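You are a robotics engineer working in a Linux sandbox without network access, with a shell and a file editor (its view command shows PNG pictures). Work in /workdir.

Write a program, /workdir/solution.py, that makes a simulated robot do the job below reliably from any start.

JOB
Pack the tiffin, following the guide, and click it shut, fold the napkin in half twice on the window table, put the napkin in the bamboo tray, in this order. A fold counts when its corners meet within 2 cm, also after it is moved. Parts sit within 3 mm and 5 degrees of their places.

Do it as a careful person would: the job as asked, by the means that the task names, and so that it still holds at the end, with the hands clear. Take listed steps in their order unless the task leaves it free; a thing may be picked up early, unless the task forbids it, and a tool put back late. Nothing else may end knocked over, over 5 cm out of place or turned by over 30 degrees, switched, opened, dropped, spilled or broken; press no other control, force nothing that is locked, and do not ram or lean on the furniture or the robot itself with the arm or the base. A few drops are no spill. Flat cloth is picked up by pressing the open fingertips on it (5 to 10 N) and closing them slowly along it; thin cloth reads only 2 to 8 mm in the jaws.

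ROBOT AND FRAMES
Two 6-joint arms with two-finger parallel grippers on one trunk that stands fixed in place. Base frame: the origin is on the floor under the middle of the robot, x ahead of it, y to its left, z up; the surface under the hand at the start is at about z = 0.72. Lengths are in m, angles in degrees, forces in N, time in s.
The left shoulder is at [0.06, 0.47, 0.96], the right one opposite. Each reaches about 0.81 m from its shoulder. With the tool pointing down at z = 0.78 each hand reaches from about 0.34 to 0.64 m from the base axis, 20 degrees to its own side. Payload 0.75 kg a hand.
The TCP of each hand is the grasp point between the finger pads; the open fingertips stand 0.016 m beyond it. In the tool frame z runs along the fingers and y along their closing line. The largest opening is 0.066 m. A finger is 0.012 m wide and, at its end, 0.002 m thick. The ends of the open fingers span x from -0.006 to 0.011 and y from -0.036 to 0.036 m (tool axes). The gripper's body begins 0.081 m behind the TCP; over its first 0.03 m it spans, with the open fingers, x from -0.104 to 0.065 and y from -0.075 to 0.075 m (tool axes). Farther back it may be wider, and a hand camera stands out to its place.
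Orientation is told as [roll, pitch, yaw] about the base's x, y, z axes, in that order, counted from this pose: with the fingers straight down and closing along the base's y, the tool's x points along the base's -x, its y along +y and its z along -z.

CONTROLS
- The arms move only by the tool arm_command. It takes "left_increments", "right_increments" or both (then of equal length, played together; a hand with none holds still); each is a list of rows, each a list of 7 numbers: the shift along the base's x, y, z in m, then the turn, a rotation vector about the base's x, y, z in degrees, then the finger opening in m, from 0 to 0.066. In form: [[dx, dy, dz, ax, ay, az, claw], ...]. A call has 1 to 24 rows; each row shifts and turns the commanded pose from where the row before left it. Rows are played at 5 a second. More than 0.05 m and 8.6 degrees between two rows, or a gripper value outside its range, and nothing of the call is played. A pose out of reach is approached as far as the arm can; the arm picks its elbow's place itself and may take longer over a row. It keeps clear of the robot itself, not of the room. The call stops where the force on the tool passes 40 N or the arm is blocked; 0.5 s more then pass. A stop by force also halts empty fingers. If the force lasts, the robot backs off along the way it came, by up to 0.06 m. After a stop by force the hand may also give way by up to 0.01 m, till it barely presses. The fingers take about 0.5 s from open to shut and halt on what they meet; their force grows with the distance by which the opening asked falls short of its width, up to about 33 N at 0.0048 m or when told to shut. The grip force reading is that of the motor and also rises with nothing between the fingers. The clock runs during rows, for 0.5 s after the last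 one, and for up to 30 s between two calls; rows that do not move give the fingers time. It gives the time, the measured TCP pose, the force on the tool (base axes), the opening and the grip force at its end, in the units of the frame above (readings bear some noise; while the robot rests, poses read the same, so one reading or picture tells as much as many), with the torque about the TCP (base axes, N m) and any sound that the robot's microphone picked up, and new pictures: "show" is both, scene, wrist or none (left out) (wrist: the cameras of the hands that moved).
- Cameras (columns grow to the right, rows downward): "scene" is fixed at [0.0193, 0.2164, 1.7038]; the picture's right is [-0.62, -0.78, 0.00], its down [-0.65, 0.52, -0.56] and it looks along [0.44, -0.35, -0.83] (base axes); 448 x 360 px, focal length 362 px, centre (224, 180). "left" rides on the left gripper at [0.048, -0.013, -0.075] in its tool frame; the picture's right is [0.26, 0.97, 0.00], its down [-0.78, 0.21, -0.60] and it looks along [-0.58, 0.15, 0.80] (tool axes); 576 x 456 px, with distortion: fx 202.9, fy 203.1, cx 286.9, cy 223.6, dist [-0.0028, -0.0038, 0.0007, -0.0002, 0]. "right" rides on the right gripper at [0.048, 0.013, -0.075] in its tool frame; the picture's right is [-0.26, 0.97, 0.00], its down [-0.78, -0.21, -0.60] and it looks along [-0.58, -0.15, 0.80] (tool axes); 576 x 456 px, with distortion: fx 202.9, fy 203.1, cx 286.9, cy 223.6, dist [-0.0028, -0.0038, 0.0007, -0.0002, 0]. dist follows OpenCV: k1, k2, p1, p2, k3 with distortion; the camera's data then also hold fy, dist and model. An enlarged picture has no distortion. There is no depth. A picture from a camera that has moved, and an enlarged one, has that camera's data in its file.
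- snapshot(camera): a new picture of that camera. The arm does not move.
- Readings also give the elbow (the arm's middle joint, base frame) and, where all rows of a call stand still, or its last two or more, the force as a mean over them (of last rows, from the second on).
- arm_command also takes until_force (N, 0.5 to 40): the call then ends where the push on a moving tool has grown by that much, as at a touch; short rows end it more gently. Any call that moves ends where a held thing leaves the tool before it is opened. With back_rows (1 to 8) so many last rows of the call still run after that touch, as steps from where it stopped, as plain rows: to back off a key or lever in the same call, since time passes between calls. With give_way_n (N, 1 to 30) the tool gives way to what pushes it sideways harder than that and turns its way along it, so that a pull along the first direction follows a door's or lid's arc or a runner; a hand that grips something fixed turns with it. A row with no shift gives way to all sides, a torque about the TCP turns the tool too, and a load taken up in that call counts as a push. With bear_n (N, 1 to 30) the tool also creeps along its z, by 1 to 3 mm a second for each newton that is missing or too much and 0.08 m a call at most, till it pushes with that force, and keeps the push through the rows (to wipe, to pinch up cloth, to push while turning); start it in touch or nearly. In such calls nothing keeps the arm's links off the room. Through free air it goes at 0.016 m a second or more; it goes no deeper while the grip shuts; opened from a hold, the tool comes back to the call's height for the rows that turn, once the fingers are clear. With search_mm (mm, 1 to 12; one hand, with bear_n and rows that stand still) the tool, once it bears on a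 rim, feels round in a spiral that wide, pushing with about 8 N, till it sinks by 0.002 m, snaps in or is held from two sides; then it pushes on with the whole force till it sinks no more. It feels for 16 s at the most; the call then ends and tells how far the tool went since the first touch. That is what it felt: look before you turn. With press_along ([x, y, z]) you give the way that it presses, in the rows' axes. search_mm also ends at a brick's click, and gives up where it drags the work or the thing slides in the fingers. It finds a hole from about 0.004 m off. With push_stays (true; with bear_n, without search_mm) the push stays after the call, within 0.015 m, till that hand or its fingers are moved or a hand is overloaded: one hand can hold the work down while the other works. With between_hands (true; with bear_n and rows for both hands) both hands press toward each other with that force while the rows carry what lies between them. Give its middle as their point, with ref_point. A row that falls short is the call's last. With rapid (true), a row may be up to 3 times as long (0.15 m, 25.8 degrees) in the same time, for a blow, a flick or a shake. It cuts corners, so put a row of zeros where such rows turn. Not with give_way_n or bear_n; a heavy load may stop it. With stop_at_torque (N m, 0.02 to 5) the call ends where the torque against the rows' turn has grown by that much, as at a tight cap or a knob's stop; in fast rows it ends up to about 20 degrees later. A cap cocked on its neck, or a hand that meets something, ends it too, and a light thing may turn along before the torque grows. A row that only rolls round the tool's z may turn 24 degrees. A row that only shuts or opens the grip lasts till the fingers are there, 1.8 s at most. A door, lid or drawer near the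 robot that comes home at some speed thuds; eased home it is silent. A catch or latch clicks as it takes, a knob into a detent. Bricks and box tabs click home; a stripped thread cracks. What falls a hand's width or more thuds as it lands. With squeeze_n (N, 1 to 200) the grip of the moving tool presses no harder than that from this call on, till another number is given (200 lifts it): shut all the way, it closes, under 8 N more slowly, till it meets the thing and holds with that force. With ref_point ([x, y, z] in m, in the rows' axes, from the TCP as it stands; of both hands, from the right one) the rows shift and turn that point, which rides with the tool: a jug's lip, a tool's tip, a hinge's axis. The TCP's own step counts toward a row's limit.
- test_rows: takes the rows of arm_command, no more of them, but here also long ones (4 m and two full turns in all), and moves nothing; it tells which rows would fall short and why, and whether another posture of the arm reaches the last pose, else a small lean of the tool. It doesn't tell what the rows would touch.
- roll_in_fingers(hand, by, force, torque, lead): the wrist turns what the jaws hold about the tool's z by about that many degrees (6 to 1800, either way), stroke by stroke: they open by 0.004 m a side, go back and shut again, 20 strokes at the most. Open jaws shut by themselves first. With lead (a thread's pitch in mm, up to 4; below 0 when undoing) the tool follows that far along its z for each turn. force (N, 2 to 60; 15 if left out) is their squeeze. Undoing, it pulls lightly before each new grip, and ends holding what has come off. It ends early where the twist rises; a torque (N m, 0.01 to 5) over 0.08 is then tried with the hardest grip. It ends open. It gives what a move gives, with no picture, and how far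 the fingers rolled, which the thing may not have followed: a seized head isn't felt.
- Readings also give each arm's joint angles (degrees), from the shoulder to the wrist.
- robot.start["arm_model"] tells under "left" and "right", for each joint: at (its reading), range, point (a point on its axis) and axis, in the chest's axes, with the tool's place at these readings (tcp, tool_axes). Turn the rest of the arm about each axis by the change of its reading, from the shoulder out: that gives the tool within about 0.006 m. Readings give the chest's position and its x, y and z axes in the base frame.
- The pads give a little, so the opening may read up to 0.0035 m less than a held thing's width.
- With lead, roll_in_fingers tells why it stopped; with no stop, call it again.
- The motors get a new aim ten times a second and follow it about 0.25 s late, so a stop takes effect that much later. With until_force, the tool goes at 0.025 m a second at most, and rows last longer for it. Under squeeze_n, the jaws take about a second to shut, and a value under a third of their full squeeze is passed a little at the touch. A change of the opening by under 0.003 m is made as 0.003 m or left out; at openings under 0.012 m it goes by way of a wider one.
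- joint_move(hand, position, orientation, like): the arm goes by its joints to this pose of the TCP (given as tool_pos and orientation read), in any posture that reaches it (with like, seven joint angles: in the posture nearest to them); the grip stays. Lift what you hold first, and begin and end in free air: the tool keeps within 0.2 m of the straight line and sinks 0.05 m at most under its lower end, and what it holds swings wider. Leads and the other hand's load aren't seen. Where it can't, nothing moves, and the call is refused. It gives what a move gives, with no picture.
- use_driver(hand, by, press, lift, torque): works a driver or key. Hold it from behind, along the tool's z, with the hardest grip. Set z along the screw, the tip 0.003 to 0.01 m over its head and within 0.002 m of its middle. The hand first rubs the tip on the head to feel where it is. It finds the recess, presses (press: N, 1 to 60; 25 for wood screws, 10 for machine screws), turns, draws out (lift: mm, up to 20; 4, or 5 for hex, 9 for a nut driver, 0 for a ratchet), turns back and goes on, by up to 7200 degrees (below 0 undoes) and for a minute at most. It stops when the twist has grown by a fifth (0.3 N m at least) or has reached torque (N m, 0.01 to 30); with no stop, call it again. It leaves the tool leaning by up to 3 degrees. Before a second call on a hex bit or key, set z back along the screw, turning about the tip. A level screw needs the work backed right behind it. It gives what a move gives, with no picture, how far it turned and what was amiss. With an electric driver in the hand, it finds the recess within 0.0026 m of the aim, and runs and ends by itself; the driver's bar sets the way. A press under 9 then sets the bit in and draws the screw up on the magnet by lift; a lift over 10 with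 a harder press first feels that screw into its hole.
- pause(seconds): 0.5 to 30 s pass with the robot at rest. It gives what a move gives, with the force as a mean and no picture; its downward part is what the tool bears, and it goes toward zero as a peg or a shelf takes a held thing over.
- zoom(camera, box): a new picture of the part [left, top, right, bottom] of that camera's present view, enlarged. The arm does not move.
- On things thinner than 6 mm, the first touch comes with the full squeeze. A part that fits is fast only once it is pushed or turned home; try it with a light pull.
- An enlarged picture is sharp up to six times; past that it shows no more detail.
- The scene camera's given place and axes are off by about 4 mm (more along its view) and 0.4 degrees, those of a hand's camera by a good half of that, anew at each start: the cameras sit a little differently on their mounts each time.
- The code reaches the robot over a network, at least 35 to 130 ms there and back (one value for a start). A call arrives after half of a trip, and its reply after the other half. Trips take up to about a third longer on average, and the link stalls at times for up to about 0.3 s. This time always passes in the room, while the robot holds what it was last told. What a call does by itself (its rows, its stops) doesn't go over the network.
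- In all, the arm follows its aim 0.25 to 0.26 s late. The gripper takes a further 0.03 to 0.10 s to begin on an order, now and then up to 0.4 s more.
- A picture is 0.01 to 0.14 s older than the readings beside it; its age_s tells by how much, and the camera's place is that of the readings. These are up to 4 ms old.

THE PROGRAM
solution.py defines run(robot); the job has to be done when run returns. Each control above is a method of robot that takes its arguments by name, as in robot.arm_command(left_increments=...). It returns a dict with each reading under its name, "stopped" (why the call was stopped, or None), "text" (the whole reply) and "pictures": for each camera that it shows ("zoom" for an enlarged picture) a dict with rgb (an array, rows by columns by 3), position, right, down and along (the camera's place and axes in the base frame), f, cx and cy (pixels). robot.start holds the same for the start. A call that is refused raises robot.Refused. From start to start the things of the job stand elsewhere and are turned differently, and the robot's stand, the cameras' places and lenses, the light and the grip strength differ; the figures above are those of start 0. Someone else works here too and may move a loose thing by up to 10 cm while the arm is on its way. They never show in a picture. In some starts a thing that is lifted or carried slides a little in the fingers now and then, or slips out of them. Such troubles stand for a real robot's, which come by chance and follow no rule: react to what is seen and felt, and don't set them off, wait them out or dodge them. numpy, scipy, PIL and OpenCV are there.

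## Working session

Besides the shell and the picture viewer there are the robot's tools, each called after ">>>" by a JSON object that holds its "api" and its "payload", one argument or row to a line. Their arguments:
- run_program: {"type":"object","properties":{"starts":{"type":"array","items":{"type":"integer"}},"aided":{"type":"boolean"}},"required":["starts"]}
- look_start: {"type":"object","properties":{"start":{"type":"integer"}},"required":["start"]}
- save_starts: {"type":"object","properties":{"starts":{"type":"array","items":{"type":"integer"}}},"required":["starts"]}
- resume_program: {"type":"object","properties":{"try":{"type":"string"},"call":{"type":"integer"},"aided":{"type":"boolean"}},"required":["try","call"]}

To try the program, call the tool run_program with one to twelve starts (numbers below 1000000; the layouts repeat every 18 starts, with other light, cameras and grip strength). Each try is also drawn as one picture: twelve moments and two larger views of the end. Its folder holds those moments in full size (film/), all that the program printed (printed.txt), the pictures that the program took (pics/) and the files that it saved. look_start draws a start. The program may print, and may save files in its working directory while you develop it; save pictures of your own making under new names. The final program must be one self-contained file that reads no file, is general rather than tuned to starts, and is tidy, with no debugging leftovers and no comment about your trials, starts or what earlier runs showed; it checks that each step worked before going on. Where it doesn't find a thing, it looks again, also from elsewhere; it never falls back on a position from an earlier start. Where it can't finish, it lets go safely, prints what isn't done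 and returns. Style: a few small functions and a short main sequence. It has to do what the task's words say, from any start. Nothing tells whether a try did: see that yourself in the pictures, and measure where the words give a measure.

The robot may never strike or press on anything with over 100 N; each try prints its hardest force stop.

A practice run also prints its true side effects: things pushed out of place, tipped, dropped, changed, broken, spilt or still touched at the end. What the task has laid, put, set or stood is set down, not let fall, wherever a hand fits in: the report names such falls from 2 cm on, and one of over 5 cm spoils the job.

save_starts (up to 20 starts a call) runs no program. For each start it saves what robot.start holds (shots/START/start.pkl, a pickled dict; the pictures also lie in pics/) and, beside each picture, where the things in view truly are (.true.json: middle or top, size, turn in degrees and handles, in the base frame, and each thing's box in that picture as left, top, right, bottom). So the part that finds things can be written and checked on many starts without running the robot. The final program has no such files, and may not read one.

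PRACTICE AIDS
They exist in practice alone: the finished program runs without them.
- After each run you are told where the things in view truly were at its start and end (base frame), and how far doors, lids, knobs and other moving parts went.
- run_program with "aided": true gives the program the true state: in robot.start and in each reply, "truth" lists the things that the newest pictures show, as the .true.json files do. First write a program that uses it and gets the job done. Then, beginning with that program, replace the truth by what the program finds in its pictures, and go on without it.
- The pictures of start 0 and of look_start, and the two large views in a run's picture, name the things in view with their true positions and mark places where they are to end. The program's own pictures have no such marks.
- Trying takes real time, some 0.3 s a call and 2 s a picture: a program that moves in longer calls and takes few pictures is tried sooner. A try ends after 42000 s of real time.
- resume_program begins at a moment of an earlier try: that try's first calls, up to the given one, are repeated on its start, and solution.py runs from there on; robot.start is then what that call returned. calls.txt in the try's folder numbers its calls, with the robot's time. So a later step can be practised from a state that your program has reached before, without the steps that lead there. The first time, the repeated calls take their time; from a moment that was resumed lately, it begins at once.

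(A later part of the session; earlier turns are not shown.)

>>> {"api": "resume_program", "payload": {
  "try": "129_start3",
  "call": 201,
  "aided": true
}}

```text
start 3: the program ran to its end; ended at 293 s after 7 calls; force stops 0; side effects: none; picture: runs/134_start3/film.png
truly, at the start (base frame, m): yellow rice tin middle [0.53, -0.465, 0.752], turned -90.0 degrees; roti roll middle [0.294, -0.465, 0.739], turned 0.0 degrees; roti roll middle [0.354, -0.465, 0.739], turned 0.0 degrees; roti roll middle [0.426, -0.442, 0.739], turned 148.0 degrees; laddoo sweet middle [0.501, -0.255, 0.747], turned -90.0 degrees; laddoo sweet middle [0.501, -0.33, 0.747], turned -90.0 degrees; laddoo sweet middle [0.593, -0.206, 0.747], turned 36.0 degrees; laddoo sweet middle [0.569, -0.33, 0.747], turned -90.0 degrees; red tiffin tin middle [0.335, -0.602, 0.752], turned -90.0 degrees; green tiffin tin middle [0.42, -0.728, 0.755], turned -90.0 degrees; tiffin lid middle [0.52, -0.615, 0.744], turned -90.0 degrees; napkin middle [0.433, 0.092, 0.72], its own corners [[0.309, 0.237, 0.721], [0.288, -0.022, 0.721], [0.55, -0.046, 0.721], [0.571, 0.213, 0.722]], 100% lying open; window table top [0.605, -0.45, 0.72], turned -90.0 degrees; tray top [0.367, -0.265, 0.733], turned -88.0 degrees; bamboo tray middle [0.367, -0.265, 0.739], turned -88.0 degrees; blue board middle [0.435, -0.49, 0.724], turned -90.0 degrees
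truly, at the end (base frame, m): yellow rice tin middle [0.53, -0.465, 0.752], turned -90.0 degrees; roti roll middle [0.294, -0.465, 0.739], turned 0.0 degrees; roti roll middle [0.354, -0.465, 0.739], turned 0.0 degrees; roti roll middle [0.426, -0.442, 0.739], turned 148.0 degrees; laddoo sweet middle [0.501, -0.255, 0.747], turned -90.0 degrees; laddoo sweet middle [0.501, -0.33, 0.747], turned -90.0 degrees; laddoo sweet middle [0.593, -0.206, 0.747], turned 36.0 degrees; laddoo sweet middle [0.569, -0.33, 0.747], turned -90.0 degrees; red tiffin tin middle [0.335, -0.602, 0.752], turned -90.0 degrees; green tiffin tin middle [0.42, -0.728, 0.755], turned -90.0 degrees; tiffin lid middle [0.52, -0.615, 0.744], turned -90.0 degrees; napkin middle [0.364, 0.197, 0.724], its own corners [[0.436, 0.151, 0.722], [0.436, 0.156, 0.721], [0.437, 0.155, 0.722], [0.441, 0.149, 0.721]], 26% lying open; window table top [0.605, -0.45, 0.72], turned -90.0 degrees; tray top [0.367, -0.265, 0.733], turned -88.0 degrees; bamboo tray middle [0.367, -0.265, 0.739], turned -88.0 degrees
{'DEPTH': 0.025} seen [8,0] -69 start [[8,2,0],[5,-2,1],[1,1,1]] M9 lean 0 TROUBLE the right arm cannot reach [0.431 0.153 0.766]
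```

```bash
cd /workdir && python3 - <<'E'
s=open('t59.py').read()
s=s.replace("park(L); tray=","""if corners(d).mean(0)[1]>.05:
            box,_=survey(L,at(mine(d,d.true('napkin')[0]['centre']),TABLE_Z),D(25)); slide_napkin(L,L.reaching(box.middle,hand_pose(box.angle)),START_OF_WAY-box.middle,-box.angle)
        park(L); d.look(L,'parked'); tray=""").replace("way=D(-65)","way=D(-90)")
open('t59.py','w').write(s)
E
echo 0 > k.txt; cat t_common.py t_h.py t59.py > t.py; ./build.sh t.py
```

```text
(no output)
```

>>> {"api": "resume_program", "payload": {
  "try": "129_start3",
  "call": 201,
  "aided": true
}}

```text
start 3: the program crashed; ended at 397 s after 132 calls; force stops 0; side effects: tf napkin is still touched; picture: runs/135_start3/film.png
truly, at the start (base frame, m): yellow rice tin middle [0.53, -0.465, 0.752], turned -90.0 degrees; roti roll middle [0.294, -0.465, 0.739], turned 0.0 degrees; roti roll middle [0.354, -0.465, 0.739], turned 0.0 degrees; roti roll middle [0.426, -0.442, 0.739], turned 148.0 degrees; laddoo sweet middle [0.501, -0.255, 0.747], turned -90.0 degrees; laddoo sweet middle [0.501, -0.33, 0.747], turned -90.0 degrees; laddoo sweet middle [0.593, -0.206, 0.747], turned 36.0 degrees; laddoo sweet middle [0.569, -0.33, 0.747], turned -90.0 degrees; red tiffin tin middle [0.335, -0.602, 0.752], turned -90.0 degrees; green tiffin tin middle [0.42, -0.728, 0.755], turned -90.0 degrees; tiffin lid middle [0.52, -0.615, 0.744], turned -90.0 degrees; napkin middle [0.433, 0.092, 0.72], its own corners [[0.309, 0.237, 0.721], [0.288, -0.022, 0.721], [0.55, -0.046, 0.721], [0.571, 0.213, 0.722]], 100% lying open; window table top [0.605, -0.45, 0.72], turned -90.0 degrees; tray top [0.367, -0.265, 0.733], turned -88.0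 degrees; bamboo tray middle [0.367, -0.265, 0.739], turned -88.0 degrees; blue board middle [0.435, -0.49, 0.724], turned -90.0 degrees
truly, at the end (base frame, m): yellow rice tin middle [0.53, -0.465, 0.752], turned -90.0 degrees; roti roll middle [0.294, -0.465, 0.739], turned 0.0 degrees; roti roll middle [0.354, -0.465, 0.739], turned 0.0 degrees; roti roll middle [0.426, -0.442, 0.739], turned 148.0 degrees; laddoo sweet middle [0.501, -0.255, 0.747], turned -90.0 degrees; laddoo sweet middle [0.501, -0.33, 0.747], turned -90.0 degrees; laddoo sweet middle [0.593, -0.206, 0.747], turned 36.0 degrees; laddoo sweet middle [0.569, -0.33, 0.747], turned -90.0 degrees; red tiffin tin middle [0.335, -0.602, 0.752], turned -90.0 degrees; green tiffin tin middle [0.42, -0.728, 0.755], turned -90.0 degrees; tiffin lid middle [0.52, -0.615, 0.744], turned -90.0 degrees; napkin middle [0.388, 0.012, 0.724], its own corners [[0.457, -0.043, 0.723], [0.452, -0.039, 0.721], [0.453, -0.04, 0.722], [0.457, -0.047, 0.721]], 27% lying open; window table top [0.605, -0.45, 0.72], turned -90.0 degrees; tray top [0.367, -0.265, 0.733], turned -88.0 degrees; bamboo tray middle [0.367, -0.265, 0.739], turned -88.0 degrees
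{'DEPTH': 0.025}   !! t=309.1 ["left hand out of reach, approached as far as the arm can: row 1 (row 1: the arm would meet the robot's body; s"]
  !! t=341.9 ['right hand out of reach, approached as far as the arm can: row 1 (row 1: the arm would meet the other arm; sho']
seen [-38,19] -88 start [[8,5,0],[5,3,1],[1,1,1]] M9 lean 7 Traceback (most recent call last):
  File "<frozen runpy>", line 203, in _run_module_as_main
  File "<frozen runpy>", line 88, in _run_code
  File "solution.py", line 1882, in run
    arm.opening=O; pose=arm.reaching(edge+(DEPTH-O/2)*inw,rot,way+np.pi/2); rot=pose[1]; print('lean %.0f'%np.degrees(np.arccos(-rot[2,2])),end=' '); press_on({arm:pose},tilt=TILT*rot[:,1]@inw)
                                                                                                                                                      ~~~~~~~~^^^^^^^^^^^^^^^^^^^^^^^^^^^^^^^^^^^
  File "solution.py", line 1379, in press_on
    even_out(poses, push, tilt)
    ~~~~~~~~^^^^^^^^^^^^^^^^^^^
  File "solution.py", line 1364, in even_out
    (up, first), (down, second) = [rock(dict.fromkeys(arms, slope), push) for slope in (0.055, -0.055)]
                                   ~~~~^^^^^^^^^^^^^^^^^^^^^^^^^^^^^^^^^^
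  File "solution.py", line 1358, in rock
    play(rows, **push)
    ~~~~^^^^^^^^^^^^^^
  File "solution.py", line 228, in play
    reply = arms[0].robot.arm_command(**increments, **options)
  File "solution.py", line 1732, in logged
    r=inner(**o); odd=[l for l in r['text'].split('\n') if l.strip() and not l.startswith(('left_','right_','chest','t:','heard: snap','left joints allow','right joints allow','stops so far'))]
           ~~~~~~~~~~~~^^
Refused: row 1 steps farther than a row can; nothing moved
```

```bash
cd /workdir && grep -n "snapshot" runs/135_start3/calls.txt | tail -5 | cut -c1-100; sed -i "s/d.look(L,'parked'); tray=/d.scene(); tray=/" t59.py; echo 0 > k.txt; cat t_common.py t_h.py t59.py > t.py; ./build.sh t.py
```

```text
204:204 287.5 s snapshot
206:206 291.2 s snapshot
258:258 341.1 s snapshot
270:270 349.5 s snapshot
271:271 349.6 s snapshot
```

>>> {"api": "resume_program", "payload": {
  "try": "135_start3",
  "call": 258,
  "aided": true
}}

```text
start 3: the program crashed; ended at 413 s after 98 calls; force stops 0; side effects: tf napkin is still touched; picture: runs/136_start3/film.png
truly, at the start (base frame, m): yellow rice tin middle [0.53, -0.465, 0.752], turned -90.0 degrees; roti roll middle [0.294, -0.465, 0.739], turned 0.0 degrees; roti roll middle [0.354, -0.465, 0.739], turned 0.0 degrees; roti roll middle [0.426, -0.442, 0.739], turned 148.0 degrees; laddoo sweet middle [0.501, -0.255, 0.747], turned -90.0 degrees; laddoo sweet middle [0.501, -0.33, 0.747], turned -90.0 degrees; laddoo sweet middle [0.593, -0.206, 0.747], turned 36.0 degrees; laddoo sweet middle [0.569, -0.33, 0.747], turned -90.0 degrees; red tiffin tin middle [0.335, -0.602, 0.752], turned -90.0 degrees; green tiffin tin middle [0.42, -0.728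, 0.755], turned -90.0 degrees; tiffin lid middle [0.52, -0.615, 0.744], turned -90.0 degrees; napkin middle [0.433, 0.092, 0.72], its own corners [[0.309, 0.237, 0.721], [0.288, -0.022, 0.721], [0.55, -0.046, 0.721], [0.571, 0.213, 0.722]], 100% lying open; window table top [0.605, -0.45, 0.72], turned -90.0 degrees; tray top [0.367, -0.265, 0.733], turned -88.0 degrees; bamboo tray middle [0.367, -0.265, 0.739], turned -88.0 degrees; blue board middle [0.435, -0.49, 0.724], turned -90.0 degrees
truly, at the end (base frame, m): yellow rice tin middle [0.53, -0.465, 0.752], turned -90.0 degrees; roti roll middle [0.294, -0.465, 0.739], turned 0.0 degrees; roti roll middle [0.354, -0.465, 0.739], turned 0.0 degrees; roti roll middle [0.426, -0.442, 0.739], turned 148.0 degrees; laddoo sweet middle [0.501, -0.255, 0.747], turned -90.0 degrees; laddoo sweet middle [0.501, -0.33, 0.747], turned -90.0 degrees; laddoo sweet middle [0.593, -0.206, 0.747], turned 36.0 degrees; laddoo sweet middle [0.569, -0.33, 0.747], turned -90.0 degrees; red tiffin tin middle [0.335, -0.602, 0.752], turned -90.0 degrees; green tiffin tin middle [0.42, -0.728, 0.755], turned -90.0 degrees; tiffin lid middle [0.52, -0.615, 0.744], turned -90.0 degrees; napkin middle [0.388, 0.012, 0.724], its own corners [[0.455, -0.043, 0.723], [0.452, -0.039, 0.721], [0.453, -0.04, 0.722], [0.456, -0.047, 0.721]], 27% lying open; window table top [0.605, -0.45, 0.72], turned -90.0 degrees; tray top [0.367, -0.265, 0.733], turned -88.0 degrees; bamboo tray middle [0.367, -0.265, 0.739], turned -88.0 degrees
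{'DEPTH': 0.025}   !! t=342.2 ['left hand out of reach, approached as far as the arm can: row 1 (row 1: the arm would meet the other arm; shor']
  !! t=358.1 ['right hand out of reach, approached as far as the arm can: row 1 (row 1: the arm would meet the other arm; sho']
seen [-57,-10] -88 start [[8,4,0],[1,1,1],[5,3,2]] M9 lean 0 Traceback (most recent call last):
  File "<frozen runpy>", line 203, in _run_module_as_main
  File "<frozen runpy>", line 88, in _run_code
  File "solution.py", line 1882, in run
    arm.opening=O; pose=arm.reaching(edge+(DEPTH-O/2)*inw,rot,way+np.pi/2); rot=pose[1]; print('lean %.0f'%np.degrees(np.arccos(-rot[2,2])),end=' '); press_on({arm:pose},tilt=TILT*rot[:,1]@inw)
                                                                                                                                                      ~~~~~~~~^^^^^^^^^^^^^^^^^^^^^^^^^^^^^^^^^^^
  File "solution.py", line 1379, in press_on
    even_out(poses, push, tilt)
    ~~~~~~~~^^^^^^^^^^^^^^^^^^^
  File "solution.py", line 1364, in even_out
    (up, first), (down, second) = [rock(dict.fromkeys(arms, slope), push) for slope in (0.055, -0.055)]
                                   ~~~~^^^^^^^^^^^^^^^^^^^^^^^^^^^^^^^^^^
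  File "solution.py", line 1358, in rock
    play(rows, **push)
    ~~~~^^^^^^^^^^^^^^
  File "solution.py", line 228, in play
    reply = arms[0].robot.arm_command(**increments, **options)
  File "solution.py", line 1732, in logged
    r=inner(**o); odd=[l for l in r['text'].split('\n') if l.strip() and not l.startswith(('left_','right_','chest','t:','heard: snap','left joints allow','right joints allow','stops so far'))]
           ~~~~~~~~~~~~^^
Refused: row 1 steps farther than a row can; nothing moved
```

```bash
cd /workdir && sed -i "s/        if corners(d).mean(0)\[1\]>.05:/        park(R)\n        if corners(d).mean(0)[1]>.05:/" t59.py; echo 0 > k.txt; cat t_common.py t_h.py t59.py > t.py; ./build.sh t.py; sed -n 10,14p t59.py | cut -c1-150
```

```text
        im=cv2.resize(im[...,::-1].clip(0,255).astype(np.uint8),(340,272)); cv2.putText(im,tag,(3,14),0,.5,(255,0,0),2); d.ims.append(im); n=(len(d.im
        cv2.imwrite('m.png',np.vstack([np.hstack((d.ims+[d.ims[0]*0]*4)[4*i:4*i+4]) for i in range(n)]))
    globals()['DEBUG']=lambda *a:None
    try:
        park(R)
```

>>> {"api": "resume_program", "payload": {
  "try": "135_start3",
  "call": 258,
  "aided": true
}}

```text
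start 3: the program ran to its end; ended at 387 s after 40 calls; force stops 0; side effects: none; picture: runs/137_start3/film.png
truly, at the start (base frame, m): yellow rice tin middle [0.53, -0.465, 0.752], turned -90.0 degrees; roti roll middle [0.294, -0.465, 0.739], turned 0.0 degrees; roti roll middle [0.354, -0.465, 0.739], turned 0.0 degrees; roti roll middle [0.426, -0.442, 0.739], turned 148.0 degrees; laddoo sweet middle [0.501, -0.255, 0.747], turned -90.0 degrees; laddoo sweet middle [0.501, -0.33, 0.747], turned -90.0 degrees; laddoo sweet middle [0.593, -0.206, 0.747], turned 36.0 degrees; laddoo sweet middle [0.569, -0.33, 0.747], turned -90.0 degrees; red tiffin tin middle [0.335, -0.602, 0.752], turned -90.0 degrees; green tiffin tin middle [0.42, -0.728, 0.755], turned -90.0 degrees; tiffin lid middle [0.52, -0.615, 0.744], turned -90.0 degrees; napkin middle [0.433, 0.092, 0.72], its own corners [[0.309, 0.237, 0.721], [0.288, -0.022, 0.721], [0.55, -0.046, 0.721], [0.571, 0.213, 0.722]], 100% lying open; window table top [0.605, -0.45, 0.72], turned -90.0 degrees; tray top [0.367, -0.265, 0.733], turned -88.0 degrees; bamboo tray middle [0.367, -0.265, 0.739], turned -88.0 degrees; blue board middle [0.435, -0.49, 0.724], turned -90.0 degrees
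truly, at the end (base frame, m): yellow rice tin middle [0.53, -0.465, 0.752], turned -90.0 degrees; roti roll middle [0.294, -0.465, 0.739], turned 0.0 degrees; roti roll middle [0.354, -0.465, 0.739], turned 0.0 degrees; roti roll middle [0.426, -0.442, 0.739], turned 149.0 degrees; laddoo sweet middle [0.501, -0.255, 0.747], turned -90.0 degrees; laddoo sweet middle [0.501, -0.33, 0.747], turned -90.0 degrees; laddoo sweet middle [0.593, -0.206, 0.747], turned 36.0 degrees; laddoo sweet middle [0.569, -0.33, 0.747], turned -90.0 degrees; red tiffin tin middle [0.335, -0.602, 0.752], turned -90.0 degrees; green tiffin tin middle [0.42, -0.728, 0.755], turned -90.0 degrees; tiffin lid middle [0.52, -0.615, 0.744], turned -90.0 degrees; napkin middle [0.392, -0.191, 0.738], its own corners [[0.433, -0.323, 0.743], [0.465, -0.095, 0.722], [0.46, -0.075, 0.721], [0.432, -0.315, 0.736]], 44% lying open; window table top [0.605, -0.45, 0.72], turned -90.0 degrees; tray top [0.367, -0.265, 0.733], turned -88.0 degrees; bamboo tray middle [0.367, -0.265, 0.739], turned -88.0 degrees; blue board middle [0.435, -0.49, 0.724], turned -90.0 degrees
{'DEPTH': 0.025}   !! t=342.7 ['right hand out of reach, approached as far as the arm can: row 1 (row 1: the arm would meet the other arm; sho']
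seen [1,-4] -83 start [[8,3,0],[1,1,1],[4,2,2]] M9 lean 0 
 w 1.9 raised [[-9,-4,21],[0,1,1],[-9,1,20]] M23 
 down [[208,-40,40],[-20,-4,-1],[207,-35,41]] M234 end [[219,-41,14],[-20,-4,-1],[227,-40,21]] M250
```

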